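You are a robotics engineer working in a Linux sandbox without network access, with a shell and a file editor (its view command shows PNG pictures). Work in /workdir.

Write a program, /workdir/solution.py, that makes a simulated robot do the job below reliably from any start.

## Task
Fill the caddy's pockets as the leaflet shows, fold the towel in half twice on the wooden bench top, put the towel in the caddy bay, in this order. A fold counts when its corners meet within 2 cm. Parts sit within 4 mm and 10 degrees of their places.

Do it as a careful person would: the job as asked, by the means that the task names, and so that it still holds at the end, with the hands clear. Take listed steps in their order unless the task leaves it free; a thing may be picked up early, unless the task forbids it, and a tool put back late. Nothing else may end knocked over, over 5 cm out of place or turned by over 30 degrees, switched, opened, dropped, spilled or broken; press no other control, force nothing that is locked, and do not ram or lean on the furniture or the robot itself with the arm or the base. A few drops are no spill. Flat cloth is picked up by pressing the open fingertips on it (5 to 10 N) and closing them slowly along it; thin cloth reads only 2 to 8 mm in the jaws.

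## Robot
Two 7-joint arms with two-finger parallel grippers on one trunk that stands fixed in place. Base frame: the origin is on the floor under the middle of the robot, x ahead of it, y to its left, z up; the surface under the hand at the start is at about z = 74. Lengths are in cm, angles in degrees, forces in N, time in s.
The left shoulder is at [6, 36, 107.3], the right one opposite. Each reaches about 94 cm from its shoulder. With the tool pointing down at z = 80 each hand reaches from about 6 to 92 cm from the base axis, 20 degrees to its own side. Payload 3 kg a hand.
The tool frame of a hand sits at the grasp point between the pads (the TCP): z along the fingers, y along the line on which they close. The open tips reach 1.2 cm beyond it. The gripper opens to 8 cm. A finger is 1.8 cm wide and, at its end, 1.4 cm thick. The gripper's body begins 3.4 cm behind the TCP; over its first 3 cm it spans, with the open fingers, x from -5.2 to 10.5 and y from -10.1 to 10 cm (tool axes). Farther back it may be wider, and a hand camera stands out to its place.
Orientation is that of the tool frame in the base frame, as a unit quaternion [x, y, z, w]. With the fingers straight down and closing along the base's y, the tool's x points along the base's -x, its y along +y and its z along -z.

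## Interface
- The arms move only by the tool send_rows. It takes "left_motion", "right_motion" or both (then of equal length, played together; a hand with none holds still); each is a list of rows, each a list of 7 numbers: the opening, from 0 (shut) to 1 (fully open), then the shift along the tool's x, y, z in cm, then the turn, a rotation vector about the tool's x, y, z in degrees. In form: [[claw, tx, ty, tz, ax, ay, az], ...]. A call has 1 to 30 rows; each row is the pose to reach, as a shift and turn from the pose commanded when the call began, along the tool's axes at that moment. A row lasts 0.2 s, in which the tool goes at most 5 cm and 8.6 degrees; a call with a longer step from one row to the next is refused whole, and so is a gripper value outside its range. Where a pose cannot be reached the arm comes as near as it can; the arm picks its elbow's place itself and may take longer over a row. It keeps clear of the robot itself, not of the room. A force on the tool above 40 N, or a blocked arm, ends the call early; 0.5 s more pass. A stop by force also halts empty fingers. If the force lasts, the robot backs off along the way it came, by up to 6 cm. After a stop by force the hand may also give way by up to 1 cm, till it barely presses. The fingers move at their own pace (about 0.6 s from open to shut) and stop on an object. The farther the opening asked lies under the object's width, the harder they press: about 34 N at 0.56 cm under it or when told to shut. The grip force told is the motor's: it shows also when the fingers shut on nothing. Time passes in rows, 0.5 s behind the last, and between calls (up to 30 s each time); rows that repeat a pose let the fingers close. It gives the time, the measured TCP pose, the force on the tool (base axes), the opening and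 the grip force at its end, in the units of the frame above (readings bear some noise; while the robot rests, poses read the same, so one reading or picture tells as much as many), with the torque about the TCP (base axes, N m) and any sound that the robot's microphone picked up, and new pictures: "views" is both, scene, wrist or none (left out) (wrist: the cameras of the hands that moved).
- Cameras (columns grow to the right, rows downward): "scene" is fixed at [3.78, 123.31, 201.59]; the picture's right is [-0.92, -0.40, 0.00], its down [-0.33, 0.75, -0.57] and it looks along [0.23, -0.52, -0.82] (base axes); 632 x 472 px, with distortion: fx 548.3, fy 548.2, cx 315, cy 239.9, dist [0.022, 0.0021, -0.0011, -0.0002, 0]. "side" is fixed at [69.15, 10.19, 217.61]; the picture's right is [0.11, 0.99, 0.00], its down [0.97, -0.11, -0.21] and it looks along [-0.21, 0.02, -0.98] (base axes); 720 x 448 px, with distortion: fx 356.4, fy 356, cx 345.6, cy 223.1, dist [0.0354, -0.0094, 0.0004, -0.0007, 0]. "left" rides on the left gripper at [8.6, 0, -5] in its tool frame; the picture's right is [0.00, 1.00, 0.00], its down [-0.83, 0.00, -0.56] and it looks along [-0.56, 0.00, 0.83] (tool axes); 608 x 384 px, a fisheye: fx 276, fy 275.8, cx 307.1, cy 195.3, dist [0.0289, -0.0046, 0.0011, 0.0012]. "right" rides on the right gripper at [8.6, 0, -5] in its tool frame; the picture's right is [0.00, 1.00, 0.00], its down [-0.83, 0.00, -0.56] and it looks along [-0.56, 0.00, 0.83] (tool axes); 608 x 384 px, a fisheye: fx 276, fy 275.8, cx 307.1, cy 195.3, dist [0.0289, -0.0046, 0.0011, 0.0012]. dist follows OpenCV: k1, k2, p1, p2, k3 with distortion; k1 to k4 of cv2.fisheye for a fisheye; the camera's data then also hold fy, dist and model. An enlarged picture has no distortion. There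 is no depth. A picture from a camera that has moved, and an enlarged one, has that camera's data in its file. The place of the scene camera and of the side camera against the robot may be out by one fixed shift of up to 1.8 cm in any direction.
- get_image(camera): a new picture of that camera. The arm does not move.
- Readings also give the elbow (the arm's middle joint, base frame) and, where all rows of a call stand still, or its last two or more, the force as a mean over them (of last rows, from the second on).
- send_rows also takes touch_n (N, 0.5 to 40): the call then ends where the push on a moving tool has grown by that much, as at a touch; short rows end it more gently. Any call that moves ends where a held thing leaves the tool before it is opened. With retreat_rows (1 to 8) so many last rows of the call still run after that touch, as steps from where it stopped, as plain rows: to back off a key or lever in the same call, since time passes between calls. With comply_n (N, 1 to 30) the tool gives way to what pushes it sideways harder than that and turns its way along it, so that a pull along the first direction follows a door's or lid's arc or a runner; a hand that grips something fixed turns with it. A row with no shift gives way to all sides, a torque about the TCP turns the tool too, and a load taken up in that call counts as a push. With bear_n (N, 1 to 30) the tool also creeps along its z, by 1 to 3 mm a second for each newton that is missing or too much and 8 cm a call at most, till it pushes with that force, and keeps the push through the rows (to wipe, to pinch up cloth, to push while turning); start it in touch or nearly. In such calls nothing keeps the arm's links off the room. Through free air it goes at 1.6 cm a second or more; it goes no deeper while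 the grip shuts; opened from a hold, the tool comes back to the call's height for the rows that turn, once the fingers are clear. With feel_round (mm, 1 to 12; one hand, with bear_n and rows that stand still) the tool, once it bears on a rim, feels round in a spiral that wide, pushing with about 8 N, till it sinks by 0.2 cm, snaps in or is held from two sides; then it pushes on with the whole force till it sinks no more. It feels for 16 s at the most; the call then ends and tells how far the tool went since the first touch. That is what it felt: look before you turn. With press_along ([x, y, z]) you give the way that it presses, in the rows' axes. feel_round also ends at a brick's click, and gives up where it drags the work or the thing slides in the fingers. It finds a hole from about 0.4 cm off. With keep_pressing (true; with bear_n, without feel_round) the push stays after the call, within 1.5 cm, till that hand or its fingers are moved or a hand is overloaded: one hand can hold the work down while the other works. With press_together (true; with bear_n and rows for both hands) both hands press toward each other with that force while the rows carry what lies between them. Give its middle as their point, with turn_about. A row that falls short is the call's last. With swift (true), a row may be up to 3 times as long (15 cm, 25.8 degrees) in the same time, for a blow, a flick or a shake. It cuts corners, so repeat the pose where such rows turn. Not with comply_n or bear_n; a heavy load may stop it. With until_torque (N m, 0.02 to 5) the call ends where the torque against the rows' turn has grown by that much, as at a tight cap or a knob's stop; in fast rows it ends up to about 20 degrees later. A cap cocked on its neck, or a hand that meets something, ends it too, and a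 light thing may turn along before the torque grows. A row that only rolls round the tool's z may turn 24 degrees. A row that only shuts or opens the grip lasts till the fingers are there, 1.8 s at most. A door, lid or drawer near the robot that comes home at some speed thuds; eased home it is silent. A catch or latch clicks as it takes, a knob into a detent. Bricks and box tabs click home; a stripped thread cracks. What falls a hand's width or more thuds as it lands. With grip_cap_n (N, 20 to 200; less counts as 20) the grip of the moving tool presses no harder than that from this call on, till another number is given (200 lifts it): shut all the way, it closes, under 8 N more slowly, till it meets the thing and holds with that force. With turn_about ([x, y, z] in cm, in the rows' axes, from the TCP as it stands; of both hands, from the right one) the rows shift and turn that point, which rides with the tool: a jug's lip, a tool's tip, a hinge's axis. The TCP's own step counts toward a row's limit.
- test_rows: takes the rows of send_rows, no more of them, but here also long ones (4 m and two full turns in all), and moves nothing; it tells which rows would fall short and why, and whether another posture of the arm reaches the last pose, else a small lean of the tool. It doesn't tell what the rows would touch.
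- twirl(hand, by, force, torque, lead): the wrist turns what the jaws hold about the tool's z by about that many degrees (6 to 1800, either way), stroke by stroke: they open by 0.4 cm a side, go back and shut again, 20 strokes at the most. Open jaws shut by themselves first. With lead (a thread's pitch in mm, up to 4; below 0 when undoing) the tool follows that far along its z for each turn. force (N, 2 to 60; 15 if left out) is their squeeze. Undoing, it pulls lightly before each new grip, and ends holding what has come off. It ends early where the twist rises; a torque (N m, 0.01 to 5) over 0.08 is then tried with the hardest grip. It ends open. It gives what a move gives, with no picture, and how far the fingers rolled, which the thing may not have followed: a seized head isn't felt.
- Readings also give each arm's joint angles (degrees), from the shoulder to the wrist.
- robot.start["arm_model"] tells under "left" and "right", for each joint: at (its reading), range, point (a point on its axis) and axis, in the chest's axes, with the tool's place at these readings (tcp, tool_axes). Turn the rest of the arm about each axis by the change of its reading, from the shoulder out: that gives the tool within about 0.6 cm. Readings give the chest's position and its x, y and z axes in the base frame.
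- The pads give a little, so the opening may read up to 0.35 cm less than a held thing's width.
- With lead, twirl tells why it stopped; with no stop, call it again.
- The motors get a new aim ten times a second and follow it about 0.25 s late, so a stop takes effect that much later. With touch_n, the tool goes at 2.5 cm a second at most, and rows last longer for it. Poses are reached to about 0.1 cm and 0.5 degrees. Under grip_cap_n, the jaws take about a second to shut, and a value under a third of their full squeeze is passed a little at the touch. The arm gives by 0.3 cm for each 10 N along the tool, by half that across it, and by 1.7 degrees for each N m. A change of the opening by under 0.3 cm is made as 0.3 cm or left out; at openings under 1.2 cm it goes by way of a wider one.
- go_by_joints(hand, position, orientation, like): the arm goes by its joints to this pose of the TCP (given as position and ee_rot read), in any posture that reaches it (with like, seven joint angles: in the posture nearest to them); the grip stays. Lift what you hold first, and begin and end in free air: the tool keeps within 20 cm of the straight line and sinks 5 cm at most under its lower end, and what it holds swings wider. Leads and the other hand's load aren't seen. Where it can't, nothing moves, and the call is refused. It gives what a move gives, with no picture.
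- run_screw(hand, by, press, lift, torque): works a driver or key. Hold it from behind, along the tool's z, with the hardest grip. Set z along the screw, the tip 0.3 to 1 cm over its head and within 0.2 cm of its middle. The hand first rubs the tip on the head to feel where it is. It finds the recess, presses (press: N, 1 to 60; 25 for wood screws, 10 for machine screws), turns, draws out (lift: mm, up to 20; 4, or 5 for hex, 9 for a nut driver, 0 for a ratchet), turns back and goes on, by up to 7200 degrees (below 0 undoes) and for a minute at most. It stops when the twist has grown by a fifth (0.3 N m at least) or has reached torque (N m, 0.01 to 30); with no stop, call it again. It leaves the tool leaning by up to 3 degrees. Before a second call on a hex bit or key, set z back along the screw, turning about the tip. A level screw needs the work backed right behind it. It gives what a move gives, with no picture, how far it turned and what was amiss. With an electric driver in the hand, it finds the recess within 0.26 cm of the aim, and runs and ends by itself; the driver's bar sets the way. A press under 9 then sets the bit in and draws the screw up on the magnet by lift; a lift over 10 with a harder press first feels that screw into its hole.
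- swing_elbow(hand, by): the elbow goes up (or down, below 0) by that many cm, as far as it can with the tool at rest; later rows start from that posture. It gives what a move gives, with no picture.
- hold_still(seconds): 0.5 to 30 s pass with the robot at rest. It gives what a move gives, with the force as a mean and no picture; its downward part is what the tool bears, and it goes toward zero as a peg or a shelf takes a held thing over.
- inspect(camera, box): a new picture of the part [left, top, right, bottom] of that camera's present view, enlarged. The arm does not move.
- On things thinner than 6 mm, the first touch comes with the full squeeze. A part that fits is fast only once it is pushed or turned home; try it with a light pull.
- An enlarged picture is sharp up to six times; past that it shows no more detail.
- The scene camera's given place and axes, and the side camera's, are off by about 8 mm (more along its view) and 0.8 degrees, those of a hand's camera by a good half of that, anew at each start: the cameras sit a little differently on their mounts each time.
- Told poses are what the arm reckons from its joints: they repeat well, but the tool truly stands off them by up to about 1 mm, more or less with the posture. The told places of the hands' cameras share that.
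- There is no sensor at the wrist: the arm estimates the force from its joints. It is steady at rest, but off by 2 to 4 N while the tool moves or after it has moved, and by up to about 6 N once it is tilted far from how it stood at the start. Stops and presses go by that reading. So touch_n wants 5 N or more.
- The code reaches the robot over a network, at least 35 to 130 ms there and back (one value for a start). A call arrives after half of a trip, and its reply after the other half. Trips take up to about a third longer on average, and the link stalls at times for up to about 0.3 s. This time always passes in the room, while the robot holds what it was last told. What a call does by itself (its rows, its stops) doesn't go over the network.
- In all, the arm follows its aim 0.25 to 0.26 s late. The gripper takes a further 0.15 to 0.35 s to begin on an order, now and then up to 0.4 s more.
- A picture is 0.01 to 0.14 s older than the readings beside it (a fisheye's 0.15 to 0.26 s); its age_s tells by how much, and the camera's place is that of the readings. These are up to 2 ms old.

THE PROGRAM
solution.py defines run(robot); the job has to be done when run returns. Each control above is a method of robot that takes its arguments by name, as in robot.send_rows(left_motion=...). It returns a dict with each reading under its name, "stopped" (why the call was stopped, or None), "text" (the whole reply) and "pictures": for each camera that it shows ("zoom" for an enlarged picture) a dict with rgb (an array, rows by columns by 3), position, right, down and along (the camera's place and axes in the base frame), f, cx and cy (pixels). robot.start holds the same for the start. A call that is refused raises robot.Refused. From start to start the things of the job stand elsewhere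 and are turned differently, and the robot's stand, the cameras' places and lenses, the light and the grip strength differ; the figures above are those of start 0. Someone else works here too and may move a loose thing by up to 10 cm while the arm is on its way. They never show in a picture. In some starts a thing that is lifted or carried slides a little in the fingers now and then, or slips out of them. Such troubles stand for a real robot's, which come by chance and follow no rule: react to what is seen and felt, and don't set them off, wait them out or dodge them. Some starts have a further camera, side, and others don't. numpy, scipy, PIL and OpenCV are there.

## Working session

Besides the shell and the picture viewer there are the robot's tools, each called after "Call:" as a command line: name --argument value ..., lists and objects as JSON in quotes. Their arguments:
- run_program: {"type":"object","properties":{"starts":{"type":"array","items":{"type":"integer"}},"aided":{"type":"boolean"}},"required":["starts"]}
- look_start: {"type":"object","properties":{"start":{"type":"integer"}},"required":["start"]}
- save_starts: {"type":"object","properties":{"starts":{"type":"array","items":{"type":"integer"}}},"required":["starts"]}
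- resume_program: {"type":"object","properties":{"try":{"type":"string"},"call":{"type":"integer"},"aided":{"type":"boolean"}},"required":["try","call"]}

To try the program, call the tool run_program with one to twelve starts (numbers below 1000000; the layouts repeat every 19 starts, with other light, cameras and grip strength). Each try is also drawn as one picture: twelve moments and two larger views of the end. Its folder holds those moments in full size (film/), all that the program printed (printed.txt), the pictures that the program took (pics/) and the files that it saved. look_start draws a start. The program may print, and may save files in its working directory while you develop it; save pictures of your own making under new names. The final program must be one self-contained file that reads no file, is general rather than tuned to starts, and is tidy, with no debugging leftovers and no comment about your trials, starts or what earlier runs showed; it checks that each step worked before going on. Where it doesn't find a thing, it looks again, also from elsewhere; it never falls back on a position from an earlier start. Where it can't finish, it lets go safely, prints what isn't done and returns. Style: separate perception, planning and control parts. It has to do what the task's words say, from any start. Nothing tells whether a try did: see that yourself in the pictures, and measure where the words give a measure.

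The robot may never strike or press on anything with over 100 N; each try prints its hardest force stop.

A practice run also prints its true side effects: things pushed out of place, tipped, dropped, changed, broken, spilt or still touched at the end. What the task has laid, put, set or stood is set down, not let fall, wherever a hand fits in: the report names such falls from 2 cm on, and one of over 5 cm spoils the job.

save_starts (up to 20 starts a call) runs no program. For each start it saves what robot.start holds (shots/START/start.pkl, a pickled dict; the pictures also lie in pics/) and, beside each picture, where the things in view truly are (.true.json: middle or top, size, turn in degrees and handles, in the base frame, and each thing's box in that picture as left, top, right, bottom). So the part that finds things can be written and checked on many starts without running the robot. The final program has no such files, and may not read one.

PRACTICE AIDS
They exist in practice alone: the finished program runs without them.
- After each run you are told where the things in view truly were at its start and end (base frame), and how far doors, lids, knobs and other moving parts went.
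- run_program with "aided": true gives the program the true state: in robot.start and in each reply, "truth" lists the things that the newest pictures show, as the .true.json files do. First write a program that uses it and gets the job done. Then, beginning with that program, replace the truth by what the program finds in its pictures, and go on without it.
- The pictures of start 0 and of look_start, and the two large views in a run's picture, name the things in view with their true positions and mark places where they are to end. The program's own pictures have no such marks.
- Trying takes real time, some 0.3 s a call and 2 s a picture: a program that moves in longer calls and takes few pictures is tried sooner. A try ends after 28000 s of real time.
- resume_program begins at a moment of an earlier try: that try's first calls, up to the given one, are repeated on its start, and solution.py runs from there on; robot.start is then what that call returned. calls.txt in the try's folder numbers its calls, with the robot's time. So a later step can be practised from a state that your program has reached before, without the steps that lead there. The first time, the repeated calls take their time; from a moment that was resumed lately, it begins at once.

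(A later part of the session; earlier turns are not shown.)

```bash
cd /workdir && wc -l src/*.py && cat src/d_find.py
```

```text
   133 src/a_head.py
   155 src/b_models.py
   287 src/c_view.py
   389 src/d_find.py
   231 src/d_towel.py
   316 src/e_plan.py
   190 src/e_towel.py
   130 src/f_control.py
   256 src/g_parts.py
   596 src/h_towel.py
    36 src/z_run.py
  2719 total


# ======================================================================================
# Perception: the caddy and the parts
# ======================================================================================

GROUND = np.stack(np.meshgrid(np.arange(22, 90, 0.5), np.arange(-75, 85, 0.5), [TABLE], indexing='ij'), -1)[:, :, 0]
PART_COLOURS = ('green', 'purple', 'yellow', 'red', 'blue')


@dataclass(eq=False)
class Part:
    kind: Kind
    pose: Pose
    sunk: float = 0.0           # how deep it stands in a hole
    quality: float = 0.0        # the share of its outline that the pictures bear out
    examined: bool = False      # it has been looked at from close by since it last moved

    @property
    def solids(self):
        return self.kind.above(self.sunk)

    @property
    def centre(self):
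        return self.pose(self.kind.middle)

    @property
    def tilt(self):
        return angle_between(self.pose.R[:, 2], Z)


@dataclass(eq=False)
class Scene:
    """What is known to stand on the benches."""
    caddy: Pose
    board: Pose = None
    leaflet: Pose = None
    bare: np.ndarray = None     # per cell of GROUND: was the bare bench seen there?
    clutter: np.ndarray = None  # per cell of GROUND: does something without a model stand there?
    parts: list = field(default_factory=list)

    def goal(self, pocket):
        """The pose of a pocket's part when it is home."""
        return self.caddy @ Pose((*pocket[1], CADDY_FLOOR), turn(Z, -90))

    def holds(self, pocket, part):
        """Does the part sit in this pocket, the right way round?"""
        distance, angle = self.goal(pocket).gap(part.pose)
        return part.kind is pocket[0] and distance < 0.45 and (part.tilt if part.kind.round else angle) < 10

    def is_filled(self, pocket):
        return any(self.holds(pocket, part) for part in self.parts)

    def is_home(self, part):
        return any(self.holds(pocket, part) for pocket in POCKETS)

    def move_caddy(self, pose):
        """Take over a new pose of the caddy, with the parts that are in it."""
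        for part in [part for part in self.parts if self.is_home(part)]:
            part.pose = pose @ self.caddy.inv() @ part.pose
        self.caddy = pose

    def fixtures(self):
        """The things that parts may rest on, as (solid, pose)."""
        return [(s, self.caddy) for s in CADDY_BODY] + [(s, self.board) for s in BOARD if self.board]

    def holes_at(self, point, kind):
        """The holes in which a kind of part may stand at a point: the height of each one's floor, and its depth."""
        holes = [(self.goal(pocket).p, FOAM_TOP - CADDY_FLOOR, 0.7) for pocket in POCKETS if pocket[0] is kind]
        if kind is CELL and self.board:
            holes += [(self.board((*middle, BOARD_TOP)), BLOCK_TOP - BOARD_TOP, 1.6) for middle in BLOCK_HOLES]
        return [(floor[2], depth) for floor, depth, slack in holes if np.linalg.norm((floor - point)[:2]) < slack]

    def height_under(self, points):
        """The height of the highest surface under some points."""
        heights = [TABLE]
        for solid, pose in self.fixtures():
            local, low, high = pose.inv()(points)[:, :2], solid.corners.min(0), solid.corners.max(0)
            if ((local > low[:2]) & (local < high[:2])).all(1).any():
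                heights.append(TABLE + high[2])
        return max(heights)


def slid(pose, x, pivot):
    """A pose shifted by x[:2] in the level plane and turned by x[2] (radians) about an upright axis."""
    spin = turn(Z, np.degrees(x[2]))
    return Pose(pivot + spin @ (pose.p - pivot) + (x[0], x[1], 0), spin @ pose.R)


def fit_on_level(solids, pose, pivot, views, reaches, spacing=0.3, inertia=0.5):
    """Fit a thing that keeps its height and tilt. With inertia it stays put where the views tell little."""
    cameras = [v.pose for v in views]
    x = fit_outlines(solids, lambda x: (slid(pose, x, pivot), cameras), 3, views, reaches, spacing,
                     lambda x: x * (1, 1, 4) * inertia)
    return slid(pose, x, pivot)


def from_above(view, colour, height=0.0):
    """A colour class resampled on the GROUND grid, at some height over the bench."""
    return sample(view.colour(colour), view.project(GROUND + height * Z))


def on_ground(grid, points):
    """Look up a GROUND grid at some points."""
    return sample(np.float32(grid), (np.asarray(points) - GROUND[0, 0])[..., 1::-1] * 2)


def largest_patch(mask):
    labels, count = ndimage.label(mask)
    return labels == 1 + np.argmax(np.bincount(labels.ravel())[1:]) if count else mask


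def match_pattern(layers, angles, least):
    """The level pose at which some GROUND grids agree best with their patterns (functions of x and y), or None."""
    offsets = GROUND[:97, :97] - GROUND[48, 48]
    best, pose = least, None
    for angle in angles:
        x, y, _ = np.moveaxis(offsets @ turn(Z, angle), -1, 0)
        score = sum(cv2.filter2D(grid, -1, np.float32(pattern(x, y)), borderType=cv2.BORDER_CONSTANT)
                    for grid, pattern in layers) / 4
        if score.max() > best:
            best, pose = score.max(), Pose(GROUND.reshape(-1, 3)[score.argmax()], turn(Z, angle))
    return pose


def spot_caddy(view):
    """A first pose of the caddy from one picture taken from above, or None."""
    def bay(x, y):
        return 2.0 * ((abs(x) < 15.3) & (abs(y) < 14.2)) - ((abs(x) < 17.5) & (abs(y) < 16.5)) - strip(x, y)

    def strip(x, y):
        return (abs(x) < 14.9) & (abs(y + 10) < 3.8)

    return match_pattern([(from_above(view, 'orange', CADDY_RIM), bay), (from_above(view, 'foam', FOAM_TOP), strip)],
                         range(0, 360, 3), least=300)


def find_board(views, caddy):
    """The pose of the spares board, which lies alongside the caddy, or None."""
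    def plate(x, y):
        return 2.0 * ((abs(x + 2) < 12.8) & (abs(y) < 4.5)) - ((abs(x + 2) < 15) & (abs(y) < 6))

    brown = np.mean([from_above(v, 'brown', BOARD_TOP) - from_above(v, 'wood', BOARD_TOP) for v in views], axis=0)
    brown[GROUND[..., 0] < BENCH_EDGE + 1] = 0
    guesses = [match_pattern([(brown, plate)], [heading(caddy.R[:, 0]) + a], least=40) for a in range(-20, 21, 4)]
    boards = [fit_on_level(BOARD[:1], guess, guess.p, views, (1.0, 0.6, 0.3), 0.6) for guess in guesses if guess]
    return max(boards, key=lambda board: outline_score(BOARD[:1], board, views)[0], default=None)


def find_leaflet(views, caddy):
    """The pose of the leaflet behind the caddy, or None."""
    white = np.max([from_above(v, 'white') for v in views], axis=0) > 0.5
    wood = np.max([from_above(v, 'wood') for v in views], axis=0) > 0.5
    behind = (GROUND[..., 0] > caddy.p[0] + 15.5) & (GROUND[..., 1] > caddy.p[1] - 24)
    points = GROUND[largest_patch(ndimage.binary_opening(white & ~wood & behind, iterations=2))]
    if len(points) < 400:
        return None
    front = points[:, 0].min()
    return Pose((front, points[points[:, 0] < front + 10, 1].min(), TABLE))


def map_benches(views, scene):
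    """Note where the benches are bare, and where things without a model stand on them."""
    scene.bare = np.max([from_above(v, c) for v in views for c in ('wood', 'glare', 'grey')], axis=0) > 0.5
    known = np.zeros(scene.bare.shape, bool)
    for solid, pose in scene.fixtures() + [(s, scene.leaflet) for s in LEAFLET if scene.leaflet]:
        local = pose.inv()(GROUND)[..., :2]
        known |= ((local > solid.corners.min(0)[:2] - 3) & (local < solid.corners.max(0)[:2] + 3)).all(-1)
    for part in scene.parts:
        known |= np.linalg.norm((GROUND - part.centre)[..., :2], axis=-1) < 6
    seen = np.max([sample(v.clear, v.project(GROUND)) for v in views], axis=0) > 0.5
    scene.clutter = ndimage.binary_opening(seen & ~scene.bare & ~known & (GROUND[..., 0] > BENCH_EDGE + 1), iterations=2)


def caddy_in_view(views, caddy, parts):
    """The views with some parts blanked out, and the pieces of the caddy that they leave to be seen."""
    things = [part.pose(1.05 * part.kind.corners) for part in parts]
    floors = [floor for floor, pocket in zip(POCKET_FLOORS, POCKETS)
              if all(np.linalg.norm(caddy((*pocket[1], CADDY_FLOOR)) - part.pose.p) > 1.5 for part in parts)]
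    return [view.without(things) for view in views], CADDY + floors


def calibrate(views, caddy, parts=(), inertia=0.0):
    """Find the camera's true seat on its mount, and the caddy's pose, from the caddy's outlines."""
    masked, solids = caddy_in_view(views, caddy, parts)

    def state(x):
        return slid(caddy, x, caddy.p), [v.told.nudged(x[3:]) for v in views]

    def prior(x):
        return x * (inertia, inertia, 10 * inertia, 2, 2, 2, 100, 100, 100)

    rough = fit_outlines(CADDY, state, 9, masked, (3, 2.5, 2, 1.5, 1, 0.7, 0.5), 0.6, prior)
    x = rough + fit_outlines(solids, lambda x: state(rough + x), 9, masked,
                             (0.4, 0.3, 0.25, 0.2), 0.4, lambda x: prior(rough + x))
    views[0].mount.error = x[3:]
    for view in views:
        view.refresh()
    return state(x)[0]


def refit_caddy(views, caddy, parts, reaches=(0.5, 0.3, 0.2)):
    """The caddy's pose brought up to date, and the share of its outline that the views bear out."""
    views, solids = caddy_in_view(views, caddy, parts)
    caddy = fit_on_level(solids, caddy, caddy.p, views, reaches, inertia=20 if reaches[0] < 1 else 0.5)
    matched, shown = outline_score(CADDY, caddy, views)
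    return caddy, matched / max(shown, 1.0)


def evidence(view, colour, caddy):
    """Per pixel: 1 for a part's own colour, 0 where something else may hide it, below 0 for the background."""
    own, unsure = view.colour(colour), np.max([view.colour(c) for c in PART_COLOURS], axis=0)
    if colour == 'black':
        # The foam and the floor under the bench are dark as well; against the foam, bright metal tells.
        foam = view.region(caddy([(x, y, FOAM_TOP) for x in range(-15, 16, 5) for y in (-14.2, -5.8)]))
        rows, cols = own.shape
        uv = np.stack(np.meshgrid(np.arange(0, cols, 4), np.arange(0, rows, 4)), -1)
        bench = cv2.resize(np.float32(view.on_plane(uv, TABLE)[..., 0] > BENCH_EDGE), (cols, rows))
        unsure = np.max([unsure, own, view.colour('grey')], axis=0)
        own = np.where(foam > 0, view.colour('grey'), own * bench)
    return own - 0.7 * (view.clear - np.maximum(unsure, own))


def vote_for_places(views, colours, caddy, low, high, step=0.5):
    """For each colour, the points in space that most views show in that colour, best first."""
    axes = [np.arange(a, b, step) for a, b in zip(low, high)]
    grid = np.stack(np.meshgrid(*axes, indexing='ij'), -1)
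    votes = {c: np.zeros(grid.shape[:3], np.float32) for c in colours}
    for view in views:
        uv = view.project(grid)
        for colour in colours:
            votes[colour] += sample(evidence(view, colour, caddy), uv)
    places = {}
    for colour, volume in votes.items():
        volume = ndimage.gaussian_filter(volume, 0.5 / step)
        places[colour] = []
        while len(places[colour]) < 6 and volume.max() > 0.7:
            peak = np.unravel_index(np.argmax(volume), volume.shape)
            near = np.linalg.norm(grid - grid[peak], axis=-1)
            labels, _ = ndimage.label((volume > 0.7 * volume[peak]) & (near < 7))
            blob = labels == labels[peak]
            places[colour].append(grid[blob].mean(0))
            volume[ndimage.binary_dilation(blob, iterations=3) | (near < 1.5)] = 0
    return places


def resting_turns(kind):
    """Orientations in which a part may be met: standing, leaning or lying."""
    if kind.round:
        tips = [(turn(X, 45), 360), (turn(X, 90), 360)]
        return [np.eye(3)] + [turn(Z, a) @ tip for tip, span in tips for a in range(0, span, 30)]
    tips = [(np.eye(3), 180), (turn(X, 35), 360), (turn(X, 90), 360), (turn(Y, 90), 360), (turn(Y, 35), 360)]
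    return [turn(Z, a) @ tip for tip, span in tips for a in range(0, span, 30)]


def fit_freely(part, views, reaches, spacing=0.4):
    middle, cameras = Pose(part.kind.middle), [v.pose for v in views]

    def placed(x):
        return (part.pose @ middle).nudged(x) @ middle.inv()

    x = fit_outlines(part.solids, lambda x: (placed(x), cameras), 6, views, reaches, spacing,
                     lambda x: x * (0.5, 0.5, 0.5, 1.5, 1.5, 1.5))
    return replace(part, pose=placed(x))


def fit_level(part, views, reaches):
    return replace(part, pose=fit_on_level(part.solids, part.pose, part.centre, views, reaches))


def fit_held(kind, held, views):
    """The pose of a part in the tool frame, and its quality. It may have slid, or also pitched, in the jaws."""
    tool, cameras = views[0].tool, [v.pose for v in views]

    def slipped(x):
        return Pose(x[:3], turn(Y, np.degrees(x[3]))) @ held

    fits, narrow, wide = [], (0.3, 0.2, 0.12), (1.0, 0.7, 0.4, 0.2, 0.12)
    for reaches, stiffness, handicap in ((narrow, 1e5, 0.0), (wide, 1e5, 0.04), (wide, 300, 0.1)):
        x = fit_outlines(kind.solids, lambda x: (tool @ slipped(x), cameras), 4, views, reaches, 0.15,
                         lambda x: x * (40, 10, 40, stiffness))
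        fits.append((rated(Part(kind, tool @ slipped(x)), views).quality - handicap, slipped(x)))
    LOG('   fits', [(round(q, 2), (f.p - held.p).round(2).tolist(), round(f.gap(held)[1], 1)) for q, f in fits])  # DEV
    return max(fits, key=lambda fit: fit[0])


def settled(part, scene):
    """The ways in which a nearly level part may rest: exactly level, on a surface or in a hole."""
    kind, up = part.kind, part.pose.R.T @ Z
    level = [Z, -Z, unit(up * (1, 1, 0))] if kind.round else [Z, -Z, X, -X, Y, -Y]
    nearest = max(level, key=lambda axis: axis @ up)
    lean = angle_between(nearest, up)
    if lean > 20:
        return []
    R = part.pose.R @ turn(np.cross(nearest, up), lean)
    pose = Pose(part.centre - R @ kind.middle, R)
    corners = pose(kind.corners)
    rests = [(scene.height_under(part.centre + share * (corners - part.centre)), 0.0) for share in (0.0, 0.7)]
    if nearest[2] > 0.5:
        rests = scene.holes_at(pose.p, kind) or rests
    foot = corners[:, 2].min()
    return [Part(kind, pose.shifted(Z * (height - foot)), sunk) for height, sunk in set(rests)
            if height - 1.2 < foot < height + 1.2 + sunk]


def mark_score(mark, colour, pose, view):
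    """Positive where a picture shows a part's mark in its place, negative where it is missing."""
    frame, (rows, cols) = pose @ mark.frame, mark.pattern.shape
    spare = 2
    u, v = np.meshgrid((np.arange(-spare, cols + spare) + 0.5) / cols - 0.5,
                       0.5 - (np.arange(-spare, rows + spare) + 0.5) / rows)
    uv = view.project(frame(np.stack([u * mark.size[0], v * mark.size[1], 0 * u], -1)))
    facing = frame.R[:, 2] @ unit(view.pose.p - frame.p)
    rgb = sample(view.rgb, uv)
    foreign = max(colour_map(rgb, other).mean() for other in PART_COLOURS if other != colour)
    if facing < 0.3 or sample(view.clear, uv).min() < 0.5 or colour_map(rgb, colour).mean() < 0.2 or foreign > 0.08:
        return 0.0      # it is turned away, or something stands before it
    light = rgb[..., 0] + rgb[..., 1]
    match = cv2.matchTemplate(light, cv2.GaussianBlur(mark.pattern, (0, 0), 0.7), cv2.TM_CCOEFF_NORMED).max()
    strength = ramp(light.std() / light.mean(), 0.02, 0.08)
    return (match * strength - 0.3) * facing * min(view.pixels_per_cm(frame.p) / 10, 3)


def likeness(part, views):
    """How well the pictures bear a part out, with its outlines and its mark."""
    under = max(TABLE - 0.3 - part.pose(part.kind.corners)[:, 2].min(), 0)
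    upside_down = part.pose.R[2, 2] < -0.5
    marks = sum(mark_score(mark, part.kind.colour, part.pose, view) for mark in part.kind.marks for view in views)
    return outline_score(part.solids, part.pose, views)[0] + 20 * marks - 20 * under - 6 * upside_down


def lookalikes(part):
    """The poses of a part that have nearly the same outline."""
    kind = part.kind
    spins = [0] if kind.round else [0, 180]
    tips = [0, 90, 180, 270] if kind in (FUSES, SERVO) else [0, 180]
    pivot = Pose(kind.solids[0].corners.mean(0))
    return [Part(kind, part.pose @ pivot @ Pose(R=turn(Y, tip) @ turn(Z, spin)) @ pivot.inv())
            for tip in tips for spin in spins]


def polish(part, views, scene):
    """Settle which way round a roughly placed part is and what it rests on: (likeness, finely fitted part)."""
    ranked = []
    for other in lookalikes(part):
        other = fit_freely(other, views, (0.5, 0.3, 0.2))
        ranked.append((likeness(other, views), other))
    ranked.sort(key=lambda entry: -entry[0])
    for _, other in ranked[:3]:
        for level in settled(other, scene):
            favour = 0.12 if level.pose.gap(other.pose)[1] < 8 else 0.05
            level = fit_level(level, views, (0.8, 0.4, 0.2))
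            ranked.append((likeness(level, views) + favour * abs(ranked[0][0]), level))
    score, best = max(ranked, key=lambda entry: entry[0])
    return score, rated(best, views)


def rated(part, views):
    matched, shown = outline_score([s for s in part.solids[:2] if s.colour], part.pose, views)
    return replace(part, quality=matched / max(shown, 8.0))


def fit_part(kind, place, views, scene, guesses=()):
    """The part of this kind whose main colour lies about a place."""
    anchor = kind.solids[0].corners.mean(0)
    parts = [Part(kind, Pose(place - R @ anchor, R)) for R in resting_turns(kind)]
    for reaches, spacing, keep in (((1.2, 0.8), 0.8, 10), ((0.8, 0.5, 0.3), 0.5, 10)):
        parts = [fit_freely(part, views, reaches, spacing) for part in parts]
        parts.sort(key=lambda part: -outline_score(kind.solids[:1], part.pose, views, reaches[-1] / 2, spacing)[0])
        parts = parts[:keep]
    level = [part for part in parts if settled(part, scene)]
    starts = dict.fromkeys([*guesses, parts[0], *level[:1]])
    return max((polish(part, views, scene) for part in starts), key=lambda entry: entry[0])[1]


def find_parts(views, wanted, scene, low, high):
    """Look within a box of space for the wanted kinds of parts, apart from those that the scene has."""
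    places = vote_for_places(views, {kind.colour for kind in wanted}, scene.caddy, low, high)
    parts = []
    for kind in dict.fromkeys(wanted):
        found, count = [], wanted.count(kind)
        for place in places[kind.colour]:
            if sum(part.quality > 0.5 for part in found) == count:
                break
            part = fit_part(kind, place, views, scene)
            if part.quality > 0.35 and all(np.linalg.norm(part.centre - p.centre) > 1.8 for p in found + scene.parts):
                found.append(part)
        parts += sorted(found, key=lambda part: -part.quality)[:count]
    return parts
```

```bash
cd /workdir && cat src/g_parts.py src/z_run.py r_x.py
```

```text
# ======================================================================================
# The job, first step: the parts go into their pockets
# ======================================================================================

WIDE_SEARCH = (1.5, 1.0, 0.6, 0.4, 0.25, 0.2)
PARKING = {'left': Pose((36, 62, 106), tool_turn(0)), 'right': Pose((36, -45, 106), tool_turn(0))}


class Kitting:
    """Fills the caddy's pockets with the right hand."""
    hand = 'right'

    def __init__(self, arms):
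        self.arms, self.scene, self.planner = arms, None, None

    # ---- looking

    def fly(self, end, opening=None, load=None):
        """Move over everything to a pose; load is a part in the jaws and its grip."""
        start = self.arms.pose(self.hand)
        points = hand_points(OPEN)
        if load:
            points = np.vstack([points, load[1].frame.inv()(part_points(load[0].kind))])
        relief = Relief(self.scene, without=load[:1] if load else ())
        up, across, _ = flight(self.hand, start, end, relief, points)
        return self.arms.follow({self.hand: [Step(up), Step(across, opening)]})

    def view_from(self, target, yaw, slant, distance):
        pose = viewpoint(self.hand, target, yaw, slant, distance)
        if self.scene and self.scene.clutter is not None:
            self.fly(pose, OPEN)
        else:
            self.arms.go(self.hand, pose, opening=OPEN)
        return self.arms.look(self.hand)

    def sight_caddy(self):
        """A picture from above that shows the caddy, and the caddy's rough pose."""
        for y in (-12, 10, -34):
            view = self.view_from(vec(50, y, TABLE), 0, 20, 42)
            if self.scene is None:
                balance_colours(view)
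            caddy = spot_caddy(view)
            if caddy:
                return view, caddy
        raise Stuck('the caddy was not found')

    def survey(self, side=0.0):
        """Look at the caddy and the spares from five sides and bring the scene up to date."""
        first, caddy = self.sight_caddy()
        middle = caddy((0, -20, 2)) + side * Y
        views = [first] + [self.view_from(middle + offset, *angles) for offset, *angles in
                           (((0, 0, 0), -60, 40, 32), ((-9, -1, 0), 30, 12, 27),
                            ((0, -2, 0), 90, 48, 32), ((11, -1, 0), 130, 15, 27))]
        if self.scene is None:
            self.scene = Scene(calibrate(views, caddy))
            self.scene.leaflet = find_leaflet(views, self.scene.caddy)
            self.planner = MovePlanner(self.hand, self.scene, functools.partial(self.arms.can_reach, self.hand))
        else:
            self.scene.move_caddy(refit_caddy(views, caddy, [], WIDE_SEARCH)[0])
        scene = self.scene
        scene.board = find_board(views, scene.caddy)
        known = [rated(fit_level(part, views, (0.5, 0.3, 0.2)), views) if scene.is_home(part)
                 else polish(part, views, scene)[1] for part in scene.parts]
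        scene.parts = [part for part in known if part.quality > 0.4]
        missing = [kind for kind, _, _ in POCKETS]
        for part in scene.parts:
            missing.remove(part.kind)
        if missing:
            y = scene.caddy.p[1]
            scene.parts += find_parts(views, missing, scene, (26, y - 52 + min(side, 0), TABLE + 0.3),
                                      (80, y + 15 + max(side, 0), TABLE + 9))
        map_benches(views, scene)
        LOG('survey', scene.caddy, 'mount', self.arms.mounts['right'].error, *[f'\n    {p.kind.name} {p.centre} T{p.tilt:.0f} y{heading(p.pose.R[:, 0]):.0f} q{p.quality:.2f} {"home" * scene.is_home(p)}' for p in scene.parts])  # DEV

    def examine(self, part):
        """Look at a part from both its ends and from above. Tells whether it is still there."""
        along = heading(part.pose.R[:, 2] if part.tilt > 10 else part.pose.R[:, 1])
        middle = middle_yaw(self.hand, part.centre)
        yaws = sorted((middle + wrap(along + offset - middle) for offset in (0, 180)),
                      reverse=yaw_and_lean(self.hand, self.arms.pose(self.hand))[0] > middle)
        views = [self.view_from(part.centre, yaw, slant, 21)
                 for yaw, slant in ((yaws[0], 45), (np.mean(yaws), 20), (yaws[1], 45))]
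        seen = fit_part(part.kind, part.centre, views, self.scene, [part])
        LOG('examined', part.kind.name, seen.centre, f'T{seen.tilt:.0f} q{seen.quality:.2f}', seen.pose, 'moved', np.round(seen.pose.gap(part.pose), 2), TRUE(self.arms, seen))  # DEV
        part.pose, part.sunk, part.examined = seen.pose, seen.sunk, seen.quality > 0.4
        return part.examined

    def choose_part(self, pocket):
        """The part that is to go into a pocket: one that stands upright and near it, if there is a choice."""
        for side in (0, -15, 15, None):
            spares = [p for p in self.scene.parts if p.kind is pocket[0] and not self.scene.is_home(p)]
            if spares or side is None:
                goal = self.scene.goal(pocket).p
                return min(spares, key=lambda p: p.tilt + np.linalg.norm(p.centre - goal), default=None)
            self.survey(side)

    # ---- handling

    def take(self, move):
        """Grip a part, after a last look at it. Tells whether it is in the jaws."""
        arms, hand, part, stop = self.arms, self.hand, move.part, move.take
        hover = stop.tool.shifted(7 * way_in(stop.tool))
        if not self.fly(hover, stop.opening):
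            return False
        view = arms.look(hand)
        seen = rated(fit_level(part, [view], (0.6, 0.3, 0.2)), [view])
        shift = np.linalg.norm(seen.centre - part.centre)
        LOG('hover', seen.centre - part.centre, f'turn {seen.pose.gap(part.pose)[1]:.1f} q{seen.quality:.2f}', TRUE(arms, seen))  # DEV
        if seen.quality < (0.15 if part.examined else 0.3) or shift > 0.7:
            return False
        tool = seen.pose @ part.pose.inv() @ stop.tool if seen.quality > 0.35 else stop.tool
        arms.go(hand, tool.shifted(7 * way_in(tool)))
        arms.go(hand, tool, touch_n=8)
        if np.linalg.norm(arms.pose(hand).p - tool.p) < 0.4:
            width = arms.set_jaws(hand, 0)
            LOG('gripped', width, 'of', move.grip.width, 'off', arms.pose(hand).p - tool.p, arms.force(hand))  # DEV
            if abs(width - move.grip.width + 0.15) < 0.5:
                return True
            arms.set_jaws(hand, stop.opening)
        arms.go(hand, hover, speed=2)
        return False

    def measure_grip(self, move):
        """The grip as the camera shows it, or None if the part is gone; the caddy is checked on the way."""
        arms, hand, kind = self.arms, self.hand, move.part.kind
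        if arms.width(hand) < 1.0:
            return None
        view = arms.look(hand)
        held = move.grip.frame.inv()
        close = arms.look_closer(hand, view, (view.tool @ held)(kind.corners))
        quality, fitted = fit_held(kind, held, [close])
        LOG('held', fitted.p - held.p, f'pitch {rotvec(fitted.R @ held.R.T)[1]:.1f} q{quality:.2f} w{arms.width(hand)}', TRUE(arms, Part(kind, view.tool @ fitted)))  # DEV
        if move.pocket:
            parts = [Part(kind, view.tool @ fitted)] + [part for part in self.scene.parts if part is not move.part]
            caddy, share = refit_caddy([view], self.scene.caddy, parts)
            LOG('caddy', caddy.p - self.scene.caddy.p, f'{heading(caddy.R[:, 0]):.2f} q{share:.2f}')  # DEV
            if share < 0.3:
                caddy, share = refit_caddy([view], spot_caddy(view) or caddy, parts, WIDE_SEARCH)
            if share >= 0.3:
                self.scene.move_caddy(caddy)
        return replace(move.grip, frame=fitted.inv()) if quality > 0.25 else move.grip

    def carry(self, move):
        """Bring a held part over its destination, planning anew if it has turned in the jaws."""
        for _ in range(3):
            self.fly(move.leave.tool, load=(move.part, move.grip))
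            grip = self.measure_grip(move)
            if grip is None:
                return None
            move = self.planner.revised(move, grip, self.arms.pose(self.hand)) or replace(move, grip=grip, pocket=None)
            tool = self.arms.pose(self.hand)
            if np.linalg.norm((tool.p - move.leave.tool.p)[:2]) < 1.0 and tool.gap(move.leave.tool)[1] < 10:
                break
        return move

    def seat(self, move):
        """Lower a held part into its pocket. Tells whether it went in."""
        arms, hand = self.arms, self.hand
        in_caddy = self.scene.caddy.inv() @ move.leave.part
        drop = (move.leave.tool.p - move.leave.part(move.grip.frame.p))[2]
        depth = FOAM_TOP - CADDY_FLOOR

        def tool_at(height):
            return (self.scene.caddy @ in_caddy @ move.grip.frame).shifted(Z * height)

        for _ in range(3):
            arms.go(hand, Pose((*tool_at(0).p[:2], arms.pose(hand).p[2]), tool_at(0).R), tool_at(depth + 0.7), speed=2)
            move.grip = self.measure_grip(move)
            if move.grip is None:
                return False
            arms.go(hand, tool_at(depth + 0.4))
            arms.go(hand, tool_at(drop), speed=0.4, touch_n=7)
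            height = arms.pose(hand).p[2] - tool_at(0).p[2]
            if height > 0.9:
                p0 = arms.pose(hand).p  # DEV
                on_the_rim = {'feel_round': 4} if height > depth - 0.65 else {}
                arms.follow({hand: [Step(rows=3 if on_the_rim else 10)]}, bear_n=8, **on_the_rim)
                LOG('FEEL', move.part.kind.name, 'depth', round(p0[2] - tool_at(0).p[2], 2), 'went', arms.pose(hand).p - p0, [l for l in arms.reply['text'].split('\n') if 'fe' in l or 'stop' in l])  # DEV
            short = arms.pose(hand).p[2] - tool_at(drop).p[2]
            LOG('seat short', round(short, 2), arms.pose(hand).p - tool_at(drop).p, arms.force(hand))  # DEV
            if short + drop < 0.9:
                return True
        arms.go(hand, tool_at(depth + 1))
        return False

    def let_go(self, move):
        arms, hand = self.arms, self.hand
        arms.set_jaws(hand, arms.width(hand) + 0.85)
        arms.go(hand, arms.pose(hand).shifted(5 * Z), speed=2)

    def set_down(self, move):
        self.arms.go(self.hand, move.leave.tool.shifted(Z), speed=2)
        self.arms.go(self.hand, move.leave.tool.shifted(-0.05 * Z), speed=0.3, touch_n=6)
        self.let_go(move)
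        move.part.pose, move.part.sunk, move.part.examined = move.leave.part, 0.0, False

    def perform(self, move):
        """Carry out a move. Tells whether the part is seen to be where it should be afterwards."""
        move = self.take(move) and self.carry(move)
        if not move:
            return False
        part, pocket = move.part, move.pocket
        if pocket and not self.seat(move):
            move = move.grip and self.planner.revised(replace(move, pocket=None), move.grip, self.arms.pose(self.hand))
            move = move and self.carry(move)
            if not move:
                return False
            pocket = None
        if not pocket:
            self.set_down(move)
            return self.examine(part)
        self.let_go(move)
        view = self.arms.look(self.hand)
        part.pose, part.sunk = self.scene.goal(pocket), FOAM_TOP - CADDY_FLOOR
        self.scene.move_caddy(refit_caddy([view], self.scene.caddy, self.scene.parts)[0])
        seen = rated(fit_level(part, [view], (0.5, 0.3, 0.2)), [view])
        LOG('placed', part.kind.name, seen.centre - part.centre, f'q{seen.quality:.2f}', TRUE(self.arms, seen))  # DEV
        return seen.quality > 0.3 and self.scene.holds(pocket, seen)

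    def clear_the_row(self):
        """Stand up the parts that lie close to the pockets while there is still room to grip them."""
        for part in list(self.scene.parts):
            if part.tilt > 25 and (self.scene.caddy.inv()(part.centre))[1] > -19.5 and self.examine(part):
                move = self.planner.move_part(part, None)
                if move and not self.perform(move):
                    return self.survey()

    def fill(self, pocket):
        """Bring a part into a pocket, by as many moves and new looks as it takes."""
        patience = 8
        while patience > 0 and not self.scene.is_filled(pocket):
            part = self.choose_part(pocket)
            if self.scene.is_filled(pocket) or part is None:
                return
            there = part.tilt < 3 or part.examined or self.examine(part)
            move = there and self.planner.next_move(part, pocket)
            patience -= 4 if move is None else 1
            if not (move and self.perform(move)):
                LOG('NO MOVE' if move is None else 'FAILED', part.kind.name)  # DEV
                self.survey()

    def run(self):
        """Fill all pockets, and return the names of the parts that are not in them in the end."""
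        self.arms.go('left', PARKING['left'])
        self.survey()
        self.clear_the_row()
        for _ in range(2):
            for pocket in POCKETS:
                self.fill(pocket)
            self.survey()
            missing = [pocket[0].name for pocket in POCKETS if not self.scene.is_filled(pocket)]
            if not missing:
                break
        return missing


# ======================================================================================
# The job as a whole
# ======================================================================================

def clear_off(arms):
    """Lower what a hand still holds till it rests, let go, and lift both hands clear."""
    for hand in HANDS:
        if arms.openings[hand] == 0 and arms.width(hand) > 0.06:
            pose = arms.pose(hand)
            arms.go(hand, Pose(at_height(pose.p, 3), pose.R), speed=1, touch_n=6)
        arms.set_jaws(hand, min(arms.width(hand) + 2, OPEN))
        pose = arms.pose(hand)
        arms.go(hand, pose.shifted(Z * max(TABLE + 20 - pose.p[2], 0)), speed=3)


def run(robot):
    arms = Arms(robot)
    undone = ['the pockets are not filled', 'the towel does not lie neatly folded in the bay']
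    try:
        kitting = Kitting(arms)
        undone[:1] = [f'the {name} is not in its pocket' for name in kitting.run()]
        LOG('PARTS', undone[:-1], arms.reply['time_s'])  # DEV
        cloth = Cloth(arms, kitting.scene)
        cloth.prepare()
        HOOK('prepared', cloth)  # DEV
        if TowelWork(cloth).run():
            undone.pop()
    except Stuck as reason:
        LOG('STUCK', reason)  # DEV
        print(f'Stopped: {reason}.')
        clear_off(arms)
    except Exception: LOG(__import__('traceback').format_exc())  # DEV
    LOG('RESULT', undone, arms.reply['time_s'])  # DEV
    print(f"Not done: {'; '.join(undone)}." if undone else 'Done.')
def HOOK(kind, w, thing=None):
    if kind == 'prepared':
        f = w; arms, scene = f.arms, f.scene; f.cap = arms.reply['time_s'] + 640; arms.wall = f.wall
        pickle.dump((scene.caddy.p, scene.caddy.R, scene.leaflet and scene.leaflet.p, scene.bare, scene.clutter, f.wall, {h: (m.error, m.gain) for h, m in arms.mounts.items()}), open('state.pkl', 'wb'))
```

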